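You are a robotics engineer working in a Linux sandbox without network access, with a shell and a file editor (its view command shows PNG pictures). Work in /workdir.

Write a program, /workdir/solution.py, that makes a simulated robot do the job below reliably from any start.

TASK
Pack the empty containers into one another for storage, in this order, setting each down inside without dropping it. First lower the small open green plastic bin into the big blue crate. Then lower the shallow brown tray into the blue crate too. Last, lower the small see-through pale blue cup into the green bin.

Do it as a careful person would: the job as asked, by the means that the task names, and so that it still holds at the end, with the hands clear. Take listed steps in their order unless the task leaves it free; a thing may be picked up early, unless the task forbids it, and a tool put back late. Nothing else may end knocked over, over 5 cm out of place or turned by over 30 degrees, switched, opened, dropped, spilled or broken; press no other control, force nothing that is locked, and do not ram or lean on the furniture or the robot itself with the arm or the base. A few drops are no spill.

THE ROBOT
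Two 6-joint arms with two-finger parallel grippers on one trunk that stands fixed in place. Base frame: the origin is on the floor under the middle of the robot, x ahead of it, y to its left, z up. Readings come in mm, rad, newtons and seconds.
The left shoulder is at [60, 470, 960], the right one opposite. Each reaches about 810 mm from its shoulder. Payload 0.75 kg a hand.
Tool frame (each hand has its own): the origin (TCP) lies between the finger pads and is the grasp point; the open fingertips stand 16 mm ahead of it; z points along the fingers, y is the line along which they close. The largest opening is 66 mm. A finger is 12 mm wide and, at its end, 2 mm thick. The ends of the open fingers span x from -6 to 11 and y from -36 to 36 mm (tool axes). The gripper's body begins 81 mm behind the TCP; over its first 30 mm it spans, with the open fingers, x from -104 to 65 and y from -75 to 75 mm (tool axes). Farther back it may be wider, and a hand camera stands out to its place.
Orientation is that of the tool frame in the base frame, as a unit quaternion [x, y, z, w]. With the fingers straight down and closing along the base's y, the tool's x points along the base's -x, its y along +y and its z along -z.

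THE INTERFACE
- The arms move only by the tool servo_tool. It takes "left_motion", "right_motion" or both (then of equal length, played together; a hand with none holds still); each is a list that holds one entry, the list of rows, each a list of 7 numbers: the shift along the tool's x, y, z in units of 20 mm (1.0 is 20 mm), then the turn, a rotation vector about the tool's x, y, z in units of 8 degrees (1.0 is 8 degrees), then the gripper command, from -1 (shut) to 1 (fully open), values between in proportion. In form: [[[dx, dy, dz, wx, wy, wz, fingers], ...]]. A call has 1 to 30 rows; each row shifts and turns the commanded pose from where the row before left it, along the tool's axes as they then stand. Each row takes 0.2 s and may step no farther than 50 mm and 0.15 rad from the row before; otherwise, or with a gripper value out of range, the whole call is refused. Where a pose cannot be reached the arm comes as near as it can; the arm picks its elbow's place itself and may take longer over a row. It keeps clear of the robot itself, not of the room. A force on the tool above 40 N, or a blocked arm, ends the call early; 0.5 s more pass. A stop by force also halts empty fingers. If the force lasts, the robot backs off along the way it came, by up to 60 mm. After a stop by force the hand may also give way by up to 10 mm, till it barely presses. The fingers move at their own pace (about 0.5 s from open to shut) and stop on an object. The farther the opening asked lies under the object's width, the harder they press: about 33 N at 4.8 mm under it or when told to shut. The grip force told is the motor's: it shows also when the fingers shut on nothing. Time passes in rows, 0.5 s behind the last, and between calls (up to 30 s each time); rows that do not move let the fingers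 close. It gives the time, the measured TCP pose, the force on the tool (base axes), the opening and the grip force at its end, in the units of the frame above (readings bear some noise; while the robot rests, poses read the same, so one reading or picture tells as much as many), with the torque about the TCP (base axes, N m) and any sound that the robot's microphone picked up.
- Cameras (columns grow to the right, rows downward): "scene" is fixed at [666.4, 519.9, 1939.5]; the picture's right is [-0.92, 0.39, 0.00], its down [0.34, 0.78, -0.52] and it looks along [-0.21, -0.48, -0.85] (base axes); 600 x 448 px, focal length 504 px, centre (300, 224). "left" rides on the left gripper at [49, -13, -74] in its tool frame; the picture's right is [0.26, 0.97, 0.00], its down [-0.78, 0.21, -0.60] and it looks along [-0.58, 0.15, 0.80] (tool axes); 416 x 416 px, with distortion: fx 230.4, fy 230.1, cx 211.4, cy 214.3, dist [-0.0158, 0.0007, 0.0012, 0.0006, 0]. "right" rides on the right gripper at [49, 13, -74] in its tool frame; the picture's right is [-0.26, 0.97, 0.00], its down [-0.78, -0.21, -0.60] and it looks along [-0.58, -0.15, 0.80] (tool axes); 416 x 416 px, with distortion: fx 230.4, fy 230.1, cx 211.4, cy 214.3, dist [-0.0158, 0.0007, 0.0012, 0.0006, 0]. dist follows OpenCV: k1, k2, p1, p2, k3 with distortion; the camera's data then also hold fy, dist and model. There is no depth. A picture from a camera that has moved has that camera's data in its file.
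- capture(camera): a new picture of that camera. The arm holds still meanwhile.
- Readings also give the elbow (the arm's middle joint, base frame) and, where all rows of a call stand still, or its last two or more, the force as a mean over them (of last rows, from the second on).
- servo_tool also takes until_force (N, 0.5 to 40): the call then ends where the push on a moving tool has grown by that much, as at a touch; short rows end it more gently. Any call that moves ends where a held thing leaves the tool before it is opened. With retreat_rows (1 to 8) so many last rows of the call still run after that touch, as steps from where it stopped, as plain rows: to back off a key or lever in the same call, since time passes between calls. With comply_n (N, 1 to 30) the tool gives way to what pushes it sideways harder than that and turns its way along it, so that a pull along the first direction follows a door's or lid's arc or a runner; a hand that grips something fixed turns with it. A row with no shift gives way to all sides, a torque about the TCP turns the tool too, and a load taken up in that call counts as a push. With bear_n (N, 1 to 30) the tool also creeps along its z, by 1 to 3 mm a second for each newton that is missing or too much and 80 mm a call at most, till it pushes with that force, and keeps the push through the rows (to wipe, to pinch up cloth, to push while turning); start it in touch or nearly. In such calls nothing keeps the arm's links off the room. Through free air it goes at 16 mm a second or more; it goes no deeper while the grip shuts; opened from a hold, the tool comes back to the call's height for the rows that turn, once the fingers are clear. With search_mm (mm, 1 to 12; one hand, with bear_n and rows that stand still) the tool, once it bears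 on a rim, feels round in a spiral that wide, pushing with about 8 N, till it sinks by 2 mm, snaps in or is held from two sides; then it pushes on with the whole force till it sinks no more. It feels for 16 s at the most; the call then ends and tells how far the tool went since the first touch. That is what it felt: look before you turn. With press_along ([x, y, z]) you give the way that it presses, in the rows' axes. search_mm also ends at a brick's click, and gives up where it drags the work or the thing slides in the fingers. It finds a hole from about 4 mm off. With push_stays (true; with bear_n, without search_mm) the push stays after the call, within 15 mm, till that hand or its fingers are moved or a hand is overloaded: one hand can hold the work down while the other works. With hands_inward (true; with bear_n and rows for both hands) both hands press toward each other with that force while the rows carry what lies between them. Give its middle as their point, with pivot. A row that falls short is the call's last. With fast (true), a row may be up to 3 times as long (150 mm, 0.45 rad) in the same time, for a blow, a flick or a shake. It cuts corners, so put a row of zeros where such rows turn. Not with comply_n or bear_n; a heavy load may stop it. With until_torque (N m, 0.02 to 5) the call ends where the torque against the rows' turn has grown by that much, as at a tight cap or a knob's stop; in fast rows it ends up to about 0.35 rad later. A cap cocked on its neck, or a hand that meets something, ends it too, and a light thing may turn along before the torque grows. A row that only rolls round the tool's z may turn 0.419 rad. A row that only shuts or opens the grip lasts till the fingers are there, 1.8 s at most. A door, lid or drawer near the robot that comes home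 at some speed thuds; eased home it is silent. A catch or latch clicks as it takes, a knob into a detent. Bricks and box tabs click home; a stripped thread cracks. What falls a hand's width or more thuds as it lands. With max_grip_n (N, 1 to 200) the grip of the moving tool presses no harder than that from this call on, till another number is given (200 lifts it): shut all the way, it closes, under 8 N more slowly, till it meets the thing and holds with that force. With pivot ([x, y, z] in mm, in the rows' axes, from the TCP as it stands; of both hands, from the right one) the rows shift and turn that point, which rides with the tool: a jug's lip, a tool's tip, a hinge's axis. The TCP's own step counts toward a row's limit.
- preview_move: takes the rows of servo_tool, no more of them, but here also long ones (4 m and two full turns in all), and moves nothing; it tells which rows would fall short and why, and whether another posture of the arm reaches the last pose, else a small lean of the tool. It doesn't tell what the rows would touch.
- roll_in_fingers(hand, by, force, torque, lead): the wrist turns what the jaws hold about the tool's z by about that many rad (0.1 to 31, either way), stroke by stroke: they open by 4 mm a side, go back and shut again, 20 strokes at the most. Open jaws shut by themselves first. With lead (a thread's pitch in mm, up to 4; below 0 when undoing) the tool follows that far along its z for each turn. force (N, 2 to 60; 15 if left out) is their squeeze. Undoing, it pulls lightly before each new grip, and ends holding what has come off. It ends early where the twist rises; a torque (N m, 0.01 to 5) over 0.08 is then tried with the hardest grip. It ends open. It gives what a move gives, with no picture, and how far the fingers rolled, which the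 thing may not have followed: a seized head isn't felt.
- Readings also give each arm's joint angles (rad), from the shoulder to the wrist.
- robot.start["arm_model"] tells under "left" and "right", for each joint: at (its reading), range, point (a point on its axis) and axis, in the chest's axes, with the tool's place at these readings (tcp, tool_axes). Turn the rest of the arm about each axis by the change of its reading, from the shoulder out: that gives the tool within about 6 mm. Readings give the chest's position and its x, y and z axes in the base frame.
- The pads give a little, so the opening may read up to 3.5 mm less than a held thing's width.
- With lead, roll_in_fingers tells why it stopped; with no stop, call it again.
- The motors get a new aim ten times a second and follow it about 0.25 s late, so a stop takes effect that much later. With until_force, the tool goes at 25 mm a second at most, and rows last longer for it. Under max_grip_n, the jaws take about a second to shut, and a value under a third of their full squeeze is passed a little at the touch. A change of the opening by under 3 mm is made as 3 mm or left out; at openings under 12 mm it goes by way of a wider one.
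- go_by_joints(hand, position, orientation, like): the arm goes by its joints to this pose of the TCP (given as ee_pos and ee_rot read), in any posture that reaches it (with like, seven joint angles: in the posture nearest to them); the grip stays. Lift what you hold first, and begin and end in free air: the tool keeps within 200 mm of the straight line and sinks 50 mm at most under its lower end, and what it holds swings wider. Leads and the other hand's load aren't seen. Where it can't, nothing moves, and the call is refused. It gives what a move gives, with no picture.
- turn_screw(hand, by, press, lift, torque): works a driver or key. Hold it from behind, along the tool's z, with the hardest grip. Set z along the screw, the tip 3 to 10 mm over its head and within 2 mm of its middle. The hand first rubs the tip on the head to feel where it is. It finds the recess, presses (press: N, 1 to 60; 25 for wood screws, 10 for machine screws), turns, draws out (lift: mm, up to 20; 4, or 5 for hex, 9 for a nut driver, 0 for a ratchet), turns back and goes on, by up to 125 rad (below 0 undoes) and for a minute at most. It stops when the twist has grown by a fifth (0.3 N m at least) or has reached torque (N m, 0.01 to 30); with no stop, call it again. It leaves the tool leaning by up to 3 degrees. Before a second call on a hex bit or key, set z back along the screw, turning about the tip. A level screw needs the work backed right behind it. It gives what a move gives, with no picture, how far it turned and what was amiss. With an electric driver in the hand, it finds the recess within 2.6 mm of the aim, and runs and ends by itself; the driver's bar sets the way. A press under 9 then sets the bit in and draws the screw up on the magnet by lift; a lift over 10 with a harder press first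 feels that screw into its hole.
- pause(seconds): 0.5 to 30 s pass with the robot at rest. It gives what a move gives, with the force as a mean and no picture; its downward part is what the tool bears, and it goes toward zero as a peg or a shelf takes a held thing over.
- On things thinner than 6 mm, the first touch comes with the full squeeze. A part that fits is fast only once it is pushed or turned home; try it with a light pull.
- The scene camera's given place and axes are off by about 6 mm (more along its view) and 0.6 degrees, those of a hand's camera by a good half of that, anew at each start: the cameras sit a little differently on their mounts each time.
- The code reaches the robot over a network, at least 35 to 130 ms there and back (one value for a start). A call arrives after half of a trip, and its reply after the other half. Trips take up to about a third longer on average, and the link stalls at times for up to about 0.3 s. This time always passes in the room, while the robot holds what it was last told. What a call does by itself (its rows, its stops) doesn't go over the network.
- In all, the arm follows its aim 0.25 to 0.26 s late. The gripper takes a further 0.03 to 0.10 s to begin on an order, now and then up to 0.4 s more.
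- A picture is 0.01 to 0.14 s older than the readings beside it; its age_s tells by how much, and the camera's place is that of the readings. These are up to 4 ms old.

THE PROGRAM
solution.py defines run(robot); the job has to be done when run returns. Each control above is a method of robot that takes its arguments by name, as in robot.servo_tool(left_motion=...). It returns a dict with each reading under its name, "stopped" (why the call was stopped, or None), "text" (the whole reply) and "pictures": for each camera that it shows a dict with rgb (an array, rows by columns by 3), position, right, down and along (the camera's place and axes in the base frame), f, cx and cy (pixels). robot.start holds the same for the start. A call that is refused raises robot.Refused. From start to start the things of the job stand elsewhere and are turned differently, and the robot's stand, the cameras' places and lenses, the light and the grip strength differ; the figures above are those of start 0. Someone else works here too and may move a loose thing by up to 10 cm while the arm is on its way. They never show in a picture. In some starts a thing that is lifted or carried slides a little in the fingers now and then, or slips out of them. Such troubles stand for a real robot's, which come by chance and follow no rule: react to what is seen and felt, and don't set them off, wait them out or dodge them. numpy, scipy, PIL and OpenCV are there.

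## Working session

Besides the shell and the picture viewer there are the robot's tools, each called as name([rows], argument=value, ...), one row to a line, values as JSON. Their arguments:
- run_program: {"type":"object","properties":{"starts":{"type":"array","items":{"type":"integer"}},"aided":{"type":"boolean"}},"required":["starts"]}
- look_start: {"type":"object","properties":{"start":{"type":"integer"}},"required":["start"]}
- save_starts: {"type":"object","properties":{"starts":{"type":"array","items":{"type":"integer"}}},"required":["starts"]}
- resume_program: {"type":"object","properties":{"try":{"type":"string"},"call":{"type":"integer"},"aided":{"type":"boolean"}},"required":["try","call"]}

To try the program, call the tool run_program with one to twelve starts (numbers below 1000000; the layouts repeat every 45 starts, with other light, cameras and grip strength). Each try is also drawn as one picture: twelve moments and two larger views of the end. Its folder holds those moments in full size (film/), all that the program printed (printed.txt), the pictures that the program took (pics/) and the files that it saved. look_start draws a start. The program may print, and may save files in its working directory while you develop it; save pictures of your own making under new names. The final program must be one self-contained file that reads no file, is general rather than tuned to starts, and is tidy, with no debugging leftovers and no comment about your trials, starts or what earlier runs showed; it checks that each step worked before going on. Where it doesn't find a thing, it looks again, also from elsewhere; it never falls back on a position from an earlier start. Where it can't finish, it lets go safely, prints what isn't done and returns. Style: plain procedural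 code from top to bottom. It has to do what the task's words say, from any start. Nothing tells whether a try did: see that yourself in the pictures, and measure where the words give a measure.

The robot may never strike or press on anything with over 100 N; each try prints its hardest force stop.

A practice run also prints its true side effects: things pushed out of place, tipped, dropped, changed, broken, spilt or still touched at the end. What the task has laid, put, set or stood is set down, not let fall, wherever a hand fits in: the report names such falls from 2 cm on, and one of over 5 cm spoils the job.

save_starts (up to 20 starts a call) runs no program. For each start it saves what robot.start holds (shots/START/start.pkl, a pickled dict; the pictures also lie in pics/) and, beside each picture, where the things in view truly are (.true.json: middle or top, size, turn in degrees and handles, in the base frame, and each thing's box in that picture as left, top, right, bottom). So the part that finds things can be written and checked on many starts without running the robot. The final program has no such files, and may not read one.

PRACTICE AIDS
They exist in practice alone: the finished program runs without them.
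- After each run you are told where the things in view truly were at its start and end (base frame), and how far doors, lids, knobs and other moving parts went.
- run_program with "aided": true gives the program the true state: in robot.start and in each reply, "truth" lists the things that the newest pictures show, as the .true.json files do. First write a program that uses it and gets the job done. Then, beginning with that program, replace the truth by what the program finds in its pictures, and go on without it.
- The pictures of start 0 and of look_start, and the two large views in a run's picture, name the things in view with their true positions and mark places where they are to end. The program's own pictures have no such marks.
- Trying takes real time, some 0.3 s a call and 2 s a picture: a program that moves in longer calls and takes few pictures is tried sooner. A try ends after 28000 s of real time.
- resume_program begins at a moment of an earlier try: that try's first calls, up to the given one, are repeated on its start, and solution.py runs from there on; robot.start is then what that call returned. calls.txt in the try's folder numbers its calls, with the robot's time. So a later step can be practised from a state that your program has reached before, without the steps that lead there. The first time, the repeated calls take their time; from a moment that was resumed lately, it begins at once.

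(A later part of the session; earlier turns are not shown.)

```bash
cd /workdir && sed -n 331,760p solution.py
```

```text
        cv2.fillConvexPoly(view['hidden'], cv2.convexHull(pixels[depth > 3].clip(-9000, 9000).astype(np.int32)), 1)


def sample(image, pixels, outside=0):
    return cv2.remap(image, pixels.astype(np.float32), None, cv2.INTER_LINEAR, borderValue=outside)


def behind_crate(job, name, eye, points):
    """Which points a wall of the crate hides from the eye."""
    if name not in GOES_INTO or 'crate' not in job['where']:
        return np.zeros(points.shape[:-1], bool)
    back = np.linalg.inv(job['where']['crate'])
    points = placed(back, points)
    ray = placed(back, eye[None])[0] - points
    rim = (SHAPES['crate']['height'] + 8 - points[..., 2]) / np.maximum(ray[..., 2], 1)
    half, step = np.array(SHAPES['crate']['top'][:2]) - 4, ray[..., :2] + 1e-6
    one, other = (-half - points[..., :2]) / step, (half - points[..., :2]) / step
    enter, leave = np.minimum(one, other).max(-1), np.maximum(one, other).min(-1)
    return (enter < leave) & (leave > 0) & (np.where(enter > 0, enter, leave) < np.minimum(rim, 1))


def likeness(view, name, strictness):
    """How well each pixel has the colour of that thing, from 0 to 1."""
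    red, green, blue = np.moveaxis(cv2.GaussianBlur(view['image'], (0, 0), 0.7), -1, 0)
    total = red + green + blue + 15
    warmth, scale = (red - blue) / total, total * strictness
    if name == 'crate':
        return ramp((blue - red) / scale, 0.04, 0.14)
    if name == 'bin':
        return ramp((green - np.maximum(red, blue)) / scale, 0.02, 0.08)
    if name == 'tray':
        return ramp((red - green) / scale, 0.04, 0.09) * ramp((red - blue) / scale, 0.06, 0.13) * ramp(total, 560, 460)
    worktop = (total > 250) & (warmth > 0.01) & (warmth < 0.17) & (np.abs(2 * green - red - blue) < 0.06 * total)
    usual = float(np.percentile(warmth[worktop], 60)) if worktop.sum() > 500 else 0.08
    return ramp((usual - warmth) / strictness, 0.025, 0.08) * ramp(total, 180, 280) * ramp(warmth, -0.2, -0.13)


def match(job, view, name, like, poses, band):
    """For each pose, the share of the outline that has the thing's colour inside only, and the share in view."""
    top, foot, normal = rings(name, 6, 1)
    points = placed(poses, np.vstack([top - band * normal, foot - band * normal,
                                      top + band * normal, foot + band * normal]))
    pixels, depth = project(view, points)
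    unseen = (sample(view['hidden'], pixels, 1) > 0) | (depth < 10)
    unseen |= behind_crate(job, name, view['pose'][:3, 3], points)
    colour = np.where(unseen, 1, sample(like, pixels)).reshape(len(poses), 2, 2, -1).min(2)
    unseen = unseen.reshape(len(poses), 2, 2, -1)
    inside, outside = colour[:, 0], 1 - colour[:, 1]
    seen = ~unseen[:, 0].all(1)
    agreement = (inside * outside - 0.7 * (1 - inside)) * seen
    return agreement.mean(1), (seen & ~unseen[:, 1].any(1)).mean(1)


def candidates(job, view, name, like, near):
    """The few upright poses whose outlines match the picture best."""
    size = SHAPES[name]['top'][0]
    step = 4 + size / 20
    low, high = ((300, -900), (850, 900)) if near is None else (near[:2, 3] - 140, near[:2, 3] + 140)
    x, y = (grid.ravel() for grid in np.meshgrid(np.arange(low[0], high[0], step), np.arange(low[1], high[1], step)))
    z = WORKTOP + 3 if near is None else near[2, 3]
    middle = ring(np.array(SHAPES[name]['foot']) * 0.6, SHAPES[name]['height'], 2, 0)[0]
    spots = vectors(x, y, z)[:, None] + middle
    pixels, depth = project(view, spots)
    colour = np.hstack([(sample(like, part) * (1 - sample(view['hidden'], part, 1))).sum(1)
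                        for part in np.array_split(pixels, 4)]) * (depth > 10).all(1)
    keep = np.flatnonzero(colour > 1.5)
    if not len(keep):
        return []
    yaws = [0.0] if name == 'cup' else np.linspace(0, np.pi, int(2.2 * size / step), endpoint=False)
    poses = standing(x[keep, None], y[keep, None], z, np.array(yaws)).reshape(-1, 4, 4)
    score = np.hstack([match(job, view, name, like, poses[i:i + 3000], step)[0] for i in range(0, len(poses), 3000)])
    best = []
    for index in np.argsort(-score)[:400]:
        if score[index] < max(0.12, 0.7 * score.max()) or len(best) == 4:
            break
        if all(difference(name, poses[index], other) > 2 * step for other in best):
            best.append(poses[index])
    return best


def visible_edges(name, eye):
    """Points on the edges that show from the eye, their directions, and which lie on the rim's inner side."""
    if name == 'fingers':
        lines = [line for corners in (FINGER_TIP, FINGER_TIP[::-1] * (1, -1, 1)) for line in zip(corners, corners[1:])]
        points = np.vstack([np.linspace(a, b, 10)[1:-1] for a, b in lines])
        return points, np.repeat([unit(a - b) for a, b in lines], 8, 0), np.zeros(len(points), bool)
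    top, foot, normal = rings(name, 20, 4)
    tangent = np.cross(UP, normal)
    facing = (unit(eye - foot) * unit(np.cross(tangent, top - foot))).sum(1)
    front = facing > 0
    low = facing > {'cup': 0, 'tray': 1}.get(name, 0.25)
    points, directions = [top[~front], foot[low]], [tangent[~front], tangent[low]]
    if name == 'cup':
        for i in np.flatnonzero(front != np.roll(front, -1)):
            points.append(top[i] + np.linspace(0.1, 0.9, 10)[:, None] * (foot[i] - top[i]))
            directions.append(np.tile(unit(top[i] - foot[i]) * (1 if front[i] else -1), (10, 1)))
    outer = sum(len(part) for part in points)
    if name != 'cup':
        points.append((top - SHAPES[name]['lip'] * normal)[front])
        directions.append(-tangent[front])
    points = np.vstack(points)
    return points, np.vstack(directions), np.arange(len(points)) >= outer


def find_edges(view, like, pixels, normal, on_lip, radius):
    """Along each normal: the offset of the thing's edge in the picture, and whether there is one."""
    offsets = np.arange(-radius - 3, radius + 3.01, 0.5)
    line = pixels[:, None] + offsets[:, None] * normal[:, None]
    colour, member = sample(view['image'], line), sample(like, line)
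    level = np.cumsum(np.where(on_lip[:, None], 4 * np.log(colour.sum(-1) + 30), member), 1)
    blocked = np.cumsum(sample(view['hidden'], line, 1), 1)
    at = np.arange(6, len(offsets) - 6)
    drop = (level[:, at - 1] - level[:, at - 6] - level[:, at + 5] + level[:, at]) / 5
    drop[on_lip[:, None] & (member[:, at - 3] < 0.5) | (blocked[:, at + 5] > blocked[:, at - 6])] = 0
    best = (drop * np.exp(-0.35 * (offsets[at] / radius) ** 2)).argmax(1)
    rows, peak = np.arange(len(best)), at[best]
    contrast = unit(colour[rows, peak - 5] - colour[rows, peak + 5])
    weight = np.maximum(((colour[:, :-2] - colour[:, 2:]) * contrast[:, None]).sum(-1), 0) ** 2
    weight *= np.abs(np.arange(1, len(offsets) - 1) - peak[:, None]) <= 4
    return (weight * offsets[1:-1]).sum(1) / (weight.sum(1) + 1e-6), drop[rows, best] > 0.4


def fit(job, view, name, like, pose, spread, reaches=(24, 16, 10, 6, 4, 4), pivot=None):
    """Refine the camera's bias and the thing's pose till the outline lies on the picture's edges.

    spread says how far the thing may be shifted and turned about the pivot, reaches how far off edges are sought.
    """
    bias, doubt = job['bias'][view['camera']], np.linalg.cholesky(job['doubt'][view['camera']] + 1e-12 * np.eye(9))
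    pivot = pose if pivot is None else pivot
    offset = np.linalg.inv(pivot) @ pose

    def poses(change):
        """The change is counted in units of how far each may be off."""
        return aimed(job, view, bias + doubt @ change[:9]), pivot @ frame(*np.split(change[9:] * spread, 2)) @ offset

    def shown(change, points):
        camera, thing = poses(change)
        return project(view, placed(thing, points), camera)

    change = np.zeros(15)
    for reach in reaches:
        camera, thing = poses(change)
        points, direction, on_lip = visible_edges(name, (np.linalg.inv(thing) @ camera)[:3, 3])
        pixels, depth = shown(change, points)
        normal = unit(shown(change, points + direction / 2)[0] - pixels)[:, ::-1] * (-1, 1)
        seen = (depth > 25) & (sample(view['hidden'], pixels[None], 1)[0] == 0)
        seen &= ~behind_crate(job, name, camera[:3, 3], placed(thing, points))
        if seen.sum() < 10:
            return None
        counts = np.where((name == 'fingers') | (points[:, 2] == points[:, 2].max()), 1, 0.25 * (name == 'cup'))
        radius = int(np.clip(reach * view['focal'] / np.median(depth[seen]), 3, 45))
        shift, found = find_edges(view, like, pixels[seen], normal[seen], on_lip[seen], radius)
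        if found.sum() < 10:
            return None
        used = np.flatnonzero(seen)[found]
        points, normal, grain = points[used], normal[used], np.maximum(1, 1.2 * view['focal'] / depth[used])
        target = pixels[used] + shift[found, None] * normal
        for _ in range(4):
            miss, *varied = (((shown(change + step, points)[0] - target) * normal).sum(1) / grain
                             for step in [0, *np.eye(15) / 1000])
            slope = (np.array(varied) - miss).T * 1000
            weight = 0.25 / (1 + (miss / np.maximum(1, radius / grain / 4)) ** 2)
            left_open = np.linalg.inv(slope.T @ (slope * weight[:, None]) + np.eye(15))
            change = change - left_open @ (slope.T @ (weight * miss) + change)
    count = counts[used][np.abs(miss) < 1.5].sum()
    return dict(pose=poses(change)[1], bias=bias + doubt @ change[:9], doubt=doubt @ left_open[:9, :9] @ doubt.T,
                count=count, share=count / max(counts[seen].sum(), 1), strain=np.abs(change).max(),
                vagueness=(np.sqrt(left_open.diagonal()[9:]) * spread)[:2].max())


def evidence(result, least_share=0.6):
    """How strongly a fit speaks for its pose; nought if it doesn't convince."""
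    if result is None or result['strain'] > 4 or result['share'] <= least_share:
        return 0
    return result['count'] * (1 - least_share / result['share']) / (1 - least_share)


def upright(job, name, pose):
    x, y, _ = pose[:3, 3]
    return standing(x, y, support_height(job, name, pose[:3, 3]), np.arctan2(pose[1, 0], pose[0, 0]))


def best_fit(job, view, name, pose, spread, **how):
    """The most convincing of the fits that judge the thing's colour more and less strictly."""
    return max((fit(job, view, name, likeness(view, name, strictness), pose, spread, **how)
                for strictness in STRICTNESS), key=lambda result: evidence(result, 0.4))


def detect(job, view, name):
    """The best fit of the thing in this view: where it was last seen, else near there, else anywhere."""
    known = job['where'].get(name)
    if known is not None:
        result = best_fit(job, view, name, upright(job, name, known), (12, 12, 3, 0.004, 0.004, 0.1))
        if evidence(result) > 14 and result['share'] > 0.75 and difference(name, known, result['pose']) < 20:
            return result
    least_share = 0.4 if name == 'crate' else 0.6
    likes = [likeness(view, name, strictness) for strictness in STRICTNESS]
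    for near in ([] if known is None else [known]) + [None]:
        results = [fit(job, view, name, like, upright(job, name, pose), (100, 100, 3, 0.004, 0.004, 0.6))
                   for like in likes for pose in candidates(job, view, name, like, near)]
        best = max((result for result in results if result and result['vagueness'] < 20),
                   key=lambda result: evidence(result, least_share), default=None)
        if evidence(best, least_share) > 30:
            return best
    return None


def take_view(job, camera):
    return make_view(job, camera, job['robot'].capture(camera=camera)['pictures'][camera])


def adopt_bias(job, view, result):
    """Take over what a fit tells of the camera's bias. That of an arm may change again as it moves."""
    camera = view['camera']
    job['bias'][camera] = result['bias']
    job['doubt'][camera] = result['doubt'] + np.diag(ARM_DRIFT) ** 2 if camera in SIDES else np.zeros((9, 9))
    view['pose'] = aimed(job, view, result['bias'])


def find_mount(job, views):
    """Tell from the open fingers, which stay dark in all of a hand's views, how its camera truly sits."""
    side = views[0]['camera']
    view = dict(views[0], image=np.max([view['image'] for view in views], 0), hidden=0 * views[0]['hidden'])
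    camera = aimed(job, view, job['bias'][side])
    result = fit(dict(job, doubt={side: np.zeros((9, 9))}), view, 'fingers', -np.log(view['image'].max(-1) + 10),
                 camera @ np.linalg.inv(job['mount'][side]), (5, 5, 5, 0.006, 0.006, 0.006), (10, 6, 3, 2, 1), camera)
    if evidence(result, 0.4) > 15:
        job['mount'][side] = np.linalg.inv(result['pose']) @ camera


def observe(job, view, name):
    """Bring the thing's pose up to date from this view. Gives how far it has moved, or None if it is unseen.

    The scene camera is far off, so small differences in its pictures don't count.
    """
    result = detect(job, view, name)
    if result is None:
        return None
    known, pose = job['where'].get(name), result['pose']
    moved = np.inf if known is None else difference(name, known, pose)
    if view['camera'] in SIDES:
        adopt_bias(job, view, result)
    elif moved < (6 if name == 'crate' else 25):
        return 0
    if known is not None and name == 'cup':
        pose[:3, :3] = known[:3, :3]
    elif known is not None:
        pose = min((pose, pose @ standing(0, 0, 0, np.pi)), key=lambda twin: np.abs(twin - known)[:2, :2].sum())
        for other in GOES_INTO:
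            if name in MAY_HOLD[other] and other in job['where'] and within(job, name, job['where'][other][:3, 3]):
                job['where'][other] = pose @ np.linalg.inv(known) @ job['where'][other]
    job['where'][name] = pose
    return moved


def check_hold(job, view):
    """See how the held thing sits in the fingers. Gives how far it has slid, or None if it is hidden."""
    held = job['held']
    tool = tool_now(job, held['side'])
    pose = tool @ np.linalg.inv(held['grasp'])
    result = best_fit(job, view, held['name'], pose, (5, 5, 4, 0.08, 0.1, 0.05), pivot=tool)
    if evidence(result) < 22:
        return None
    held['grasp'] = np.linalg.inv(result['pose']) @ tool
    return np.linalg.norm(placed(result['pose'] - pose, skeleton(held['name'])), axis=1).max()


# ---------------------------------------------------------------- choosing grasps, places and ways

def obstacles(job, name, point):
    """The other things as (name, pose, hollow); a container round that point counts as hollow."""
    return [(other, pose, other in MAY_HOLD[name] and within(job, other, point))
            for other, pose in job['where'].items() if other != name]


def clearance(points, things, radius=0):
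    """The least distance from each set of points to these things."""
    least = np.full(points.shape[:-2], 200.0)
    for name, pose, hollow in things:
        local = placed(np.linalg.inv(pose), points)
        aside = -beyond(inner(name), local) if hollow else beyond(SHAPES[name]['top'], local)
        least = np.minimum(least, (corner_distance(aside, local[..., 2] - SHAPES[name]['height']) - radius).min(-1))
    return least


def shortfall(value, wish):
    """A cost that is nought at the wished value, 60 at zero, and rises on steeply below that."""
    return 60 * ramp(value, wish, 0) ** 3 + 8 * np.maximum(-value, 0)


def arm_cost(job, side, tools, gap, things):
    points, radius, slack = arm_points(job, side, tools, gap)
    return (shortfall(clearance(points, things, radius), 36) + 0.06 * shortfall(slack, 40) + 6 * np.maximum(-slack, 0)
            + shortfall(CEILING - (points[..., 2] + radius).max(-1), 60))


def minimise(cost, tries, steps, most, fewest, rounds):
    """Let the best tries wander downhill, each by itself; gives those that are left and their costs, best first."""
    random = np.random.default_rng(0)
    costs = cost(tries)
    for done in np.linspace(0, 1, rounds):
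        keep = np.argsort(costs)[:int(most * (fewest / most) ** done)]
        tries, costs = tries[keep], costs[keep]
        size = random.uniform(0, 1 - 0.7 * done, (len(keep), 1)) * (random.uniform(size=tries.shape) < 0.45)
        others = tries + random.normal(size=tries.shape) * size * steps
        other_costs = cost(others)
        better = other_costs < costs
        tries[better], costs[better] = others[better], other_costs[better]
    order = np.argsort(costs)
    return tries[order], costs[order]


def all_grasps(name):
    """Tool poses that pinch a wall, in the thing's frame, by wall, place along it and tilt, with a cost for each."""
    a, b, _ = SHAPES[name]['top']
    walls = 24 if name == 'cup' else 4
    way, offset, tilt = np.meshgrid(np.arange(2 * walls), [0] if name == 'cup' else np.linspace(-1, 1, 7),
                                    np.arange(0, 46, 3), indexing='ij')
    wall, pinch = way // 2, PINCH[name]
    offset = offset * (np.where(wall % 2, a, b) - 38)
    contact = vectors(np.where(wall % 2, b, a) - pinch['inset'], offset, pinch['height'])
    tools = nudged(leaning(contact, (way % 2 - 0.5) * np.pi, np.radians(tilt)), turn=(0, pinch['lean'], 0))
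    tools = standing(0, 0, 0, wall * 2 * np.pi / walls) @ tools
    return tools, 0.06 * np.abs(offset) + 0.1 * tilt + 0.5 * np.maximum(tilt - 33, 0)


def pick_costs(job, side, name, grasps):
    """The cost of taking the thing by each grasp where it stands."""
    pose = job['where'][name]
    tools = pose @ grasps
    points, radius, _ = arm_points(job, side, tools, PINCH[name]['opening'])
    cost = arm_cost(job, side, tools, PINCH[name]['opening'], obstacles(job, name, pose[:3, 3]))
    cost += shortfall(clearance(points[..., 32:, :], [(name, pose, False)], radius[32:]), 16)
    if not within(job, 'crate', pose[:3, 3]):
        # Other things may stand close by on the worktop, so the hand should overhang toward the robot only.
        out = np.minimum(beyond(SHAPES[name]['top'], placed(np.linalg.inv(pose), points)),
                         points[..., 0] - pose[0, 3] + 60) + radius
        height = points[..., 2] - radius - WORKTOP
        overhang = np.maximum(np.minimum(out - 10, 110 - height), np.minimum(out - 80, 230 - height))
        cost += PINCH[name]['caution'] * np.maximum(overhang.max(-1), 0)
    return cost


def placing(job, side, name, grasps, grasp_costs):
    """The ways for one arm to set the thing into its container by one of these grasps, roughly searched."""
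    container = job['where'][GOES_INTO[name]]
    things = obstacles(job, name, container[:3, 3])
    headings = np.arctan2(-grasps[..., 0, 1], grasps[..., 1, 1])
    tool_to_thing = np.linalg.inv(standing(grasps[..., 0, 3], grasps[..., 1, 3], 0, headings))

    def unpack(tries):
        """A try is a grasp's three indices, then the TCP's place and heading in the container."""
        index = tuple(np.clip(tries[:, :3].round().astype(int), 0, np.array(grasp_costs.shape) - 1).T)
        spot = standing(*tries[:, 3:5].T, SHAPES[GOES_INTO[name]]['floor'], tries[:, 5])
        return grasps[index], container @ spot @ tool_to_thing[index], grasp_costs[index]

    def cost(tries):
        chosen, goals, costs = unpack(tries)
        return (costs + arm_cost(job, side, goals @ chosen, RELEASE, things)
                + shortfall(clearance(placed(goals, skeleton(name)), things), PINCH[name]['margin']))

    random = np.random.default_rng(0)
    limits = np.r_[inner(GOES_INTO[name])[:2], np.pi]
    tries = np.c_[random.choice(np.argwhere(grasp_costs <= grasp_costs.min() + 40), 30000),
                  random.uniform(-limits, limits, (30000, 3))]
    chosen, goals, _ = unpack(tries)
    tries = tries[np.argsort(-np.minimum(posture(side, goals @ chosen)[2], -15), kind='stable')[:3000]]
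    tries, costs = minimise(cost, tries, PLACE_STEPS, 800, 300, 30)
    return dict(side=side, tries=tries, costs=costs, cost=cost, unpack=unpack)


def best_placing(job, name):
    """The placing of the arm that is better suited, or of the one that holds the thing."""
    held = job['held']
    if held and held['name'] == name:
        return placing(job, held['side'], name, held['grasp'][None, None, None], np.zeros((1, 1, 1)))
    grasps, grasp_costs = all_grasps(name)
    costs = {side: grasp_costs + pick_costs(job, side, name, grasps) for side in SIDES}
    return min((placing(job, side, name, grasps, costs[side]) for side in SIDES if costs[side].min() < TOO_COSTLY),
               key=lambda found: found['costs'][0], default=None)


def choose(job, name):
    """The arm, the grasp and the place for the thing. The bin's place has to leave room for the tray."""
    first, later = best_placing(job, name), None
    if first is None:
        return None
    if name == 'bin' and 'tray' in job['where'] and not packed(job, 'tray'):
        later = best_placing(dict(job, where={key: job['where'][key] for key in ('crate', 'tray')}), 'tray')

    def cost_of_both(tries):
        standing_bin = [('bin', first['unpack'](tries[:, :6])[1], False)]
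        grasps, goals, _ = later['unpack'](tries[:, 6:])
        hand = placed(goals @ grasps, hand_points(later['side'], RELEASE))
        return (first['cost'](tries[:, :6]) + later['cost'](tries[:, 6:]) + shortfall(clearance(hand, standing_bin), 36)
                + shortfall(clearance(placed(goals, skeleton('tray')), standing_bin), PINCH['tray']['margin']))

    if later:
        random = np.random.default_rng(0)
        pairs = np.c_[random.choice(first['tries'], 4000), random.choice(later['tries'], 4000)]
        best = minimise(cost_of_both, pairs, np.tile(PLACE_STEPS, 2), 500, 25, 260)[0][:1, :6]
    else:
        best = minimise(first['cost'], first['tries'], PLACE_STEPS, 300, 25, 100)[0][:1]
    grasps, goals, _ = first['unpack'](best)
    return dict(side=first['side'], grasp=grasps[0], goal=goals[0], cost=first['cost'](best)[0])


def headroom(side, tools, load):
    """How far the hand and its load lie above the height at which they pass safely over the crate."""
    points = np.vstack([hand_points(side, WIDE_OPEN), load])
    return placed(tools, points)[..., 2].min(-1) - WORKTOP - SHAPES['crate']['height'] - 32


def way_up(job, side, tool, gap, load, things, gaze=None):
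    """Poses that lead from here to above the crate's rim: nearly straight up at first, then as the reach allows.

    A load on the worktop is drawn a little toward the robot, away from what may stand behind it.
    """
    draw = (-16 if len(load) and not within(job, 'crate', tool[:3, 3]) else 0, 0, 0, 0)

    def ways(tries):
        """A try holds the slope and the curve of a sideways shift and of a lean."""
        slope, curve = tries[:, None, :4], tries[:, None, 4:]
        rise = -headroom(side, nudged(tool, turn=vectors(*(slope + curve)[:, 0, 2:].T, 0) / 250), load)
        heights = np.linspace(STRAIGHT, np.maximum(rise, STRAIGHT + 5), 7).T
        share = (heights / heights[:, -1:])[..., None]
        aside = share * slope + share**2 * curve
        x, y, *lean = np.moveaxis(aside + draw, -1, 0)
        return nudged(tool, vectors(x, y, heights), vectors(*lean, 0) / 250), np.linalg.norm(aside, axis=-1)
```

```bash
cd /workdir && sed -n 761,1200p solution.py
```

```text
    def cost(tries):
        tools, aside = ways(tries)
        costs = arm_cost(job, side, tools, gap, things)
        if len(load):
            costs += shortfall(clearance(placed(tools, load), things), 30)
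        total = costs.max(1) + costs.mean(1) + 0.5 * aside[:, 0] + 0.0004 * aside[:, -1] ** 2
        if gaze is not None:
            seen = placed(np.linalg.inv(tools[:, 2] @ job['mount'][side]), gaze[None])[:, 0]
            total += np.maximum(np.abs(np.degrees(np.arctan2(-seen[:, 1], seen[:, 2])) - 18) - 6, 0)
        return total

    tries = np.random.default_rng(0).normal(size=(200, 8)) * np.linspace(0, 50, 200)[:, None]
    return [tool, *ways(minimise(cost, tries, 30, 40, 8, 90)[0][:1])[0][0]]


def way_across(side, start, end, load):
    """Poses that swing the tool round its shoulder from one high pose to another, above the crate's rim."""
    def coordinates(tool):
        out = tool[:3, 3] - SHOULDER[side]
        azimuth = np.arctan2(out[1], out[0])
        axes = standing(0, 0, 0, -azimuth) @ tool
        tilt = unit(np.cross(-UP, axes[:3, 2])) * np.arccos(np.clip(-axes[2, 2], -1, 1))
        across = (frame(turn=-tilt) @ axes)[:3, 1]
        return np.r_[np.hypot(*out[:2]), azimuth, tool[2, 3], np.arctan2(-across[0], across[1]), tilt]

    def pose(radius, azimuth, z, heading, *tilt):
        tool = nudged(leaning(vectors(radius, 0, z), heading, 0), turn=tilt)
        return standing(*SHOULDER[side][:2], 0, azimuth) @ tool

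    first, last = coordinates(start), coordinates(end)
    count = int(np.ceil(np.abs((last - first) * (1, 450, 1, 200, 200, 200, 200)).max() / 25))
    way = [pose(*(first + share * (last - first))) for share in np.linspace(0, 1, count + 1)[1:-1]]
    return [raised(tool, max(-headroom(side, tool, load), 0)) for tool in way] + [end]


# ---------------------------------------------------------------- moving

class Setback(Exception):
    """A step did not go as it should; the arm is to rise and the thing is to be tried again."""


def servo(job, side, rows):
    command = 2 * job['opening'][side] / WIDE_OPEN - 1
    motion = [[[float(value) for value in (*row, command)] for row in rows]]
    job['reply'] = job['robot'].servo_tool(**{side + '_motion': motion})
    return job['reply']['stopped']


def move(job, side, way, step=25):
    """Lead the tool from where it is through these poses. Gives the reason if it didn't get there."""
    pose, rows = reading_of(job['reply'], side), []
    for goal in (read_pose(job, side, tool) for tool in way):
        shift, turn = goal[:3, 3] - pose[:3, 3], turn_of(np.linalg.inv(pose) @ goal)
        count = int(max(np.linalg.norm(shift), 250 * np.linalg.norm(turn)) / step + 0.999) or 1
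        for row in range(count):
            axes = (pose @ frame(turn=turn * row / count))[:3, :3]
            rows.append(np.r_[shift @ axes / 20, np.degrees(turn) / 8] / count)
        pose = goal
    for start in range(0, len(rows), 30):
        stopped = servo(job, side, rows[start:start + 30])
        if stopped:
            return stopped
    if np.linalg.norm(pose[:3, 3] - job['reply'][side + '_ee_pos']) > 60:
        return 'the arm fell short'
    return None


def follow(job, side, way, step=25):
    """Move at the job's pace, which slackens after each stop, and feel whether what was held is still there."""
    stopped, held = move(job, side, way, step * job['pace']), job['held']
    if held and job['reply'][held['side'] + '_finger_gap'] < EMPTY_GAP:
        job['fallen'].add(held['name'])
        let_go(job)
        raise Setback(f"the {held['name']} has slipped out of the fingers")
    if stopped:
        job['pace'] = max(0.7 * job['pace'], 0.4)
        raise Setback(stopped)


def set_fingers(job, side, opening):
    job['opening'][side] = opening
    servo(job, side, [np.zeros(6)])


def let_go(job):
    """Open the hand; what it held is now to be looked for under it."""
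    held, job['held'] = job['held'], None
    job['where'][held['name']] = upright(job, held['name'], tool_now(job, held['side']) @ np.linalg.inv(held['grasp']))
    set_fingers(job, held['side'], RELEASE)


def load_of(job, side):
    """Points on what this hand holds, in its tool frame."""
    held = job['held']
    if not held or held['side'] != side:
        return np.zeros((0, 3))
    return placed(np.linalg.inv(held['grasp']), skeleton(held['name']))


def rise(job, side):
    """Bring the hand up to where it may pass over the crate. The arm sags at first, so it goes in two parts."""
    tool, load = tool_now(job, side), load_of(job, side)
    if headroom(side, tool, load) < -15:
        things = [(name, pose, within(job, name, tool[:3, 3]) and name != 'tray') for name, pose in job['where'].items()
                  if name == 'crate' or len(load) and name != job['held']['name']]
        way = way_up(job, side, tool, job['opening'][side], load, things)
        follow(job, side, way[1:2], 12)
        follow(job, side, way[1:], 20)


def travel(job, side, tool):
    """Go to a high pose, with the other arm out of the way; an empty hand opens wide to clear its camera's view."""
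    for other in SIDES:
        if other != side:
            park(job, other)
    rise(job, side)
    job['parked'].discard(side)
    load = load_of(job, side)
    job['opening'][side] = 0 if len(load) else WIDE_OPEN
    follow(job, side, way_across(side, tool_now(job, side), tool, load), 26 if len(load) else 36)


def park(job, side):
    if side not in job['parked']:
        rise(job, side)
        follow(job, side, way_across(side, tool_now(job, side), job['home'][side], load_of(job, side)), 36)
        job['parked'].add(side)


def sink(job, side, goal, past):
    """Sink in short steps to so far past the goal. The joints are soft, so a touch shows as a growing lag and push.

    Gives the height above the goal at which something was touched, else None.
    """
    tool, lag, free = tool_now(job, side), 0, job['reply'][side + '_force'][2]
    for _ in range(20):
        height, push = tool[2, 3] - goal[2, 3], job['reply'][side + '_force'][2] - free
        if lag > (16 if height > 7 else 6) or lag > 4 and push > 14:
            follow(job, side, [raised(tool, min(lag, 12))])
            if tool_now(job, side)[2, 3] > tool[2, 3] + 4:
                follow(job, side, [tool], 5)
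            return height
        if height < 2.5 - past:
            break
        if not lag:
            free += push
        step = min(np.clip(height / 2, 6, 14), height + past)
        follow(job, side, [raised(goal, height - step) if height > 18 else raised(tool, -step)], 5)
        gained, tool = tool[2, 3] - tool_now(job, side)[2, 3], tool_now(job, side)
        lag = (lag + step - gained) * (gained < 0.7 * step)
    return None


# ---------------------------------------------------------------- the job

def look_pose(job, side, point, height=1140.0, slant=16):
    """A high pose whose camera sees the point clear of the fingers, about so many degrees from straight down."""
    out = point - SHOULDER[side]
    heading = np.arctan2(out[1], out[0])
    slants = np.radians(np.arange(4, 74, 2))
    tools = leaning(vectors(0, 0, height + 0 * slants), heading, slants - np.radians(16))
    eye = (tools @ job['mount'][side])[:, :3, 3]
    back = (eye[:, 2] - point[2]) * np.tan(slants)
    tools = nudged(tools, (point - eye - back[:, None] * unit(out * (1, 1, 0))) * (1, 1, 0))
    radius = (tools[:, :3, 3] - SHOULDER[side]) @ unit(out * (1, 1, 0))
    costs = np.abs(np.degrees(slants) - slant) + np.maximum(230 - radius, 0)
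    costs += 2 * arm_cost(job, side, tools, WIDE_OPEN, [])
    return tools[costs.argmin()], costs.min()


def look_at(job, side, point, **how):
    travel(job, side, look_pose(job, side, point, **how)[0])
    return take_view(job, side)


def find_crate(job):
    """Find the crate with the scene camera, whose picture then sets the common frame, or else with a hand's."""
    view = take_view(job, 'scene')
    result = detect(job, view, 'crate')
    if result is not None:
        adopt_bias(job, view, result)
        job['where']['crate'] = result['pose']
        for name in GOES_INTO:
            observe(job, view, name)
        return True
    return any(observe(job, look_at(job, side, vectors(520, y, WORKTOP), height=1260.0, slant=40), 'crate')
               for side, y in (('right', 0), ('left', 0), ('right', -250), ('left', 250)))


def calibrate(job, side):
    """Learn from the fingers how this hand's camera sits, and from the crate how far the arm's readings are off."""
    first = make_view(job, side, job['robot'].start['pictures'][side])
    for slants in ((60, 35), (48, 25)):
        middle = job['where']['crate'][:3, 3] + 130 * UP
        views = [look_at(job, side, middle, height=1190.0, slant=slant) for slant in slants]
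        if (observe(job, take_view(job, 'scene'), 'crate') or 0) > 6:
            continue
        find_mount(job, [first, *views])
        done = False
        for view in views:
            result = best_fit(job, view, 'crate', job['where']['crate'], (1, 1, 1, 0.002, 0.002, 0.002),
                              reaches=(50, 32, 20, 12, 8, 5, 4))
            if evidence(result, 0.4) > 16:
                adopt_bias(job, view, result)
                done = True
        if done:
            return True
    return False


def locate(job, name):
    """See the thing from nearby: where it is thought to be, else where the scene camera shows it, else anywhere."""
    def seen_near(point):
        costs = {side: look_pose(job, side, point)[1] + 12 * (side in job['parked']) for side in SIDES}
        sides = [side for side in sorted(SIDES, key=costs.get) if costs[side] < min(costs.values()) + 30]
        return any(observe(job, look_at(job, side, point), name) is not None for side in sides)

    if name in job['where'] and seen_near(job['where'][name][:3, 3] + 20 * UP):
        return True
    job['where'].pop(name, None)
    if observe(job, take_view(job, 'scene'), name) is not None and seen_near(job['where'][name][:3, 3] + 20 * UP):
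        return True
    crate = job['where']['crate'][:3, 3]
    toward = 1 if name == 'tray' else -1
    for y in (330, 520, 0, -330, -520):
        for x in (50, -130):
            job['where'].pop(name, None)
            if seen_near(crate + (x, y * toward, 20)):
                return seen_near(job['where'][name][:3, 3] + 20 * UP)
    return False


def pick(job, name, plan):
    side, grasp, pose = plan['side'], plan['grasp'], job['where'][name]
    way = way_up(job, side, pose @ grasp, WIDE_OPEN, np.zeros((0, 3)), obstacles(job, name, pose[:3, 3]),
                 gaze=pose[:3, 3] + SHAPES[name]['height'] * UP)
    way = np.linalg.inv(pose) @ way
    travel(job, side, pose @ way[-1])
    for part, step in ((way[-2:2:-1], 25), (way[2:0:-1], 12)):
        follow(job, side, job['where'][name] @ part, step)
        moved = observe(job, take_view(job, side), name)
        if moved is None and name not in job['missed']:
            job['missed'].add(name)
            raise Setback('it does not show where it was')
        if difference(name, pose, job['where'][name]) > 20:
            raise Setback('it is not where it was')
    pose = job['where'][name]
    job['opening'][side] = PINCH[name]['opening']
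    follow(job, side, [pose @ way[1]], 12)
    touch = sink(job, side, pose @ grasp, 16 * (name == 'tray'))
    if touch is not None and touch > 10:
        raise Setback('the fingers came down on something')
    off = np.linalg.inv(pose @ grasp) @ tool_now(job, side)
    set_fingers(job, side, 0)
    if job['reply'][side + '_finger_gap'] < EMPTY_GAP:
        set_fingers(job, side, RELEASE)
        raise Setback('the fingers closed on nothing')
    job['held'] = dict(name=name, side=side, origin=job['where'].pop(name),
                       grasp=grasp @ frame(off[:3, 3] * (1, 0, 1), turn_of(off) * (0, 1, 0)))
    rise(job, side)


def check_place(job, camera, name):
    """Look whether the containers round the goal still stand where they did."""
    side, view = job['held']['side'], take_view(job, camera)
    slid = check_hold(job, view) if camera == 'scene' else None
    hide(view, placed(tool_now(job, side), load_of(job, side)), 8 if camera == 'scene' else 3)
    for other in ('crate', 'bin'):
        if other in job['where'] and (camera == 'scene' or other == GOES_INTO[name] == 'bin'):
            if (observe(job, view, other) or 0) > 10:
                raise Setback(f'the {other} is not where it was')
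    return slid


def put(job, goal):
    """Carry the held thing to the goal, lower it till it touches, and let go."""
    name, side = job['held']['name'], job['held']['side']

    def way_down():
        return way_up(job, side, goal @ job['held']['grasp'], RELEASE, load_of(job, side),
                      obstacles(job, name, goal[:3, 3]))

    travel(job, side, way_down()[-1])
    if (check_place(job, 'scene', name) or 0) > 20:
        raise Setback('it has slid in the fingers')
    way = way_down()
    follow(job, side, way[-1:4:-1], 16)
    follow(job, side, way[4:2:-1], 12)
    check_place(job, side, name)
    follow(job, side, way[2:0:-1], 12)
    touch = sink(job, side, way[0], 30)
    if touch is not None and touch > 18:
        raise Setback('it came down on something')
    let_go(job)
    rise(job, side)


def pack(job, name):
    """Put the thing into its container, and see that it stands there. If it fell in, it is set down afresh."""
    if not job['held']:
        if not locate(job, name):
            return False
        if packed(job, name) and name not in job['fallen']:
            return True
        job['fallen'].discard(name)
    plan = choose(job, name)
    if plan is None:
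        return packed(job, name)
    if not job['held']:
        pick(job, name, plan)
    put(job, plan['goal'])
    if not (locate(job, name) and packed(job, name)):
        raise Setback('it is not seen in its container')
    return True


def persist(step, job, *arguments):
    """Try a step till it comes through without a setback. Gives its answer, or False after too many."""
    for _ in range(TRIES):
        try:
            return step(job, *arguments)
        except Setback as reason:
            print(f'Setback in {step.__name__}: {reason}')
    return False


def new_job(robot):
    start = robot.start
    home = {side: reading_of(start, side) for side in SIDES}
    mount = {side: np.linalg.inv(home[side]) @ camera_pose(start['pictures'][side]) for side in SIDES}
    mount['scene'] = np.eye(4)
    return dict(robot=robot, reply=start, where={}, held=None, missed=set(), fallen=set(), home=home, parked=set(SIDES),
                opening=dict.fromkeys(SIDES, WIDE_OPEN), pace=1.0, mount=mount, told_mount=dict(mount),
                gain={camera: white_balance(start['pictures'][camera]) for camera in mount},
                bias={camera: np.zeros(9) for camera in mount},
                doubt={camera: np.diag(ARM_DOUBT if camera in SIDES else SCENE_DOUBT) ** 2 for camera in mount})


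def run(robot):
    job = new_job(robot)
    to_do = list(GOES_INTO)
    if persist(find_crate, job):
        for side, name in (('left', 'tray'), ('right', 'cup')):
            persist(calibrate, job, side)
            persist(locate, job, name)
        while to_do and persist(pack, job, to_do[0]):
            to_do.pop(0)
    if job['held']:
        persist(put, job, job['held']['origin'])
    for side in SIDES:
        persist(park, job, side)
    for name in to_do:
        print(f'Not done: the {name} is not in the {GOES_INTO[name]}.')
```

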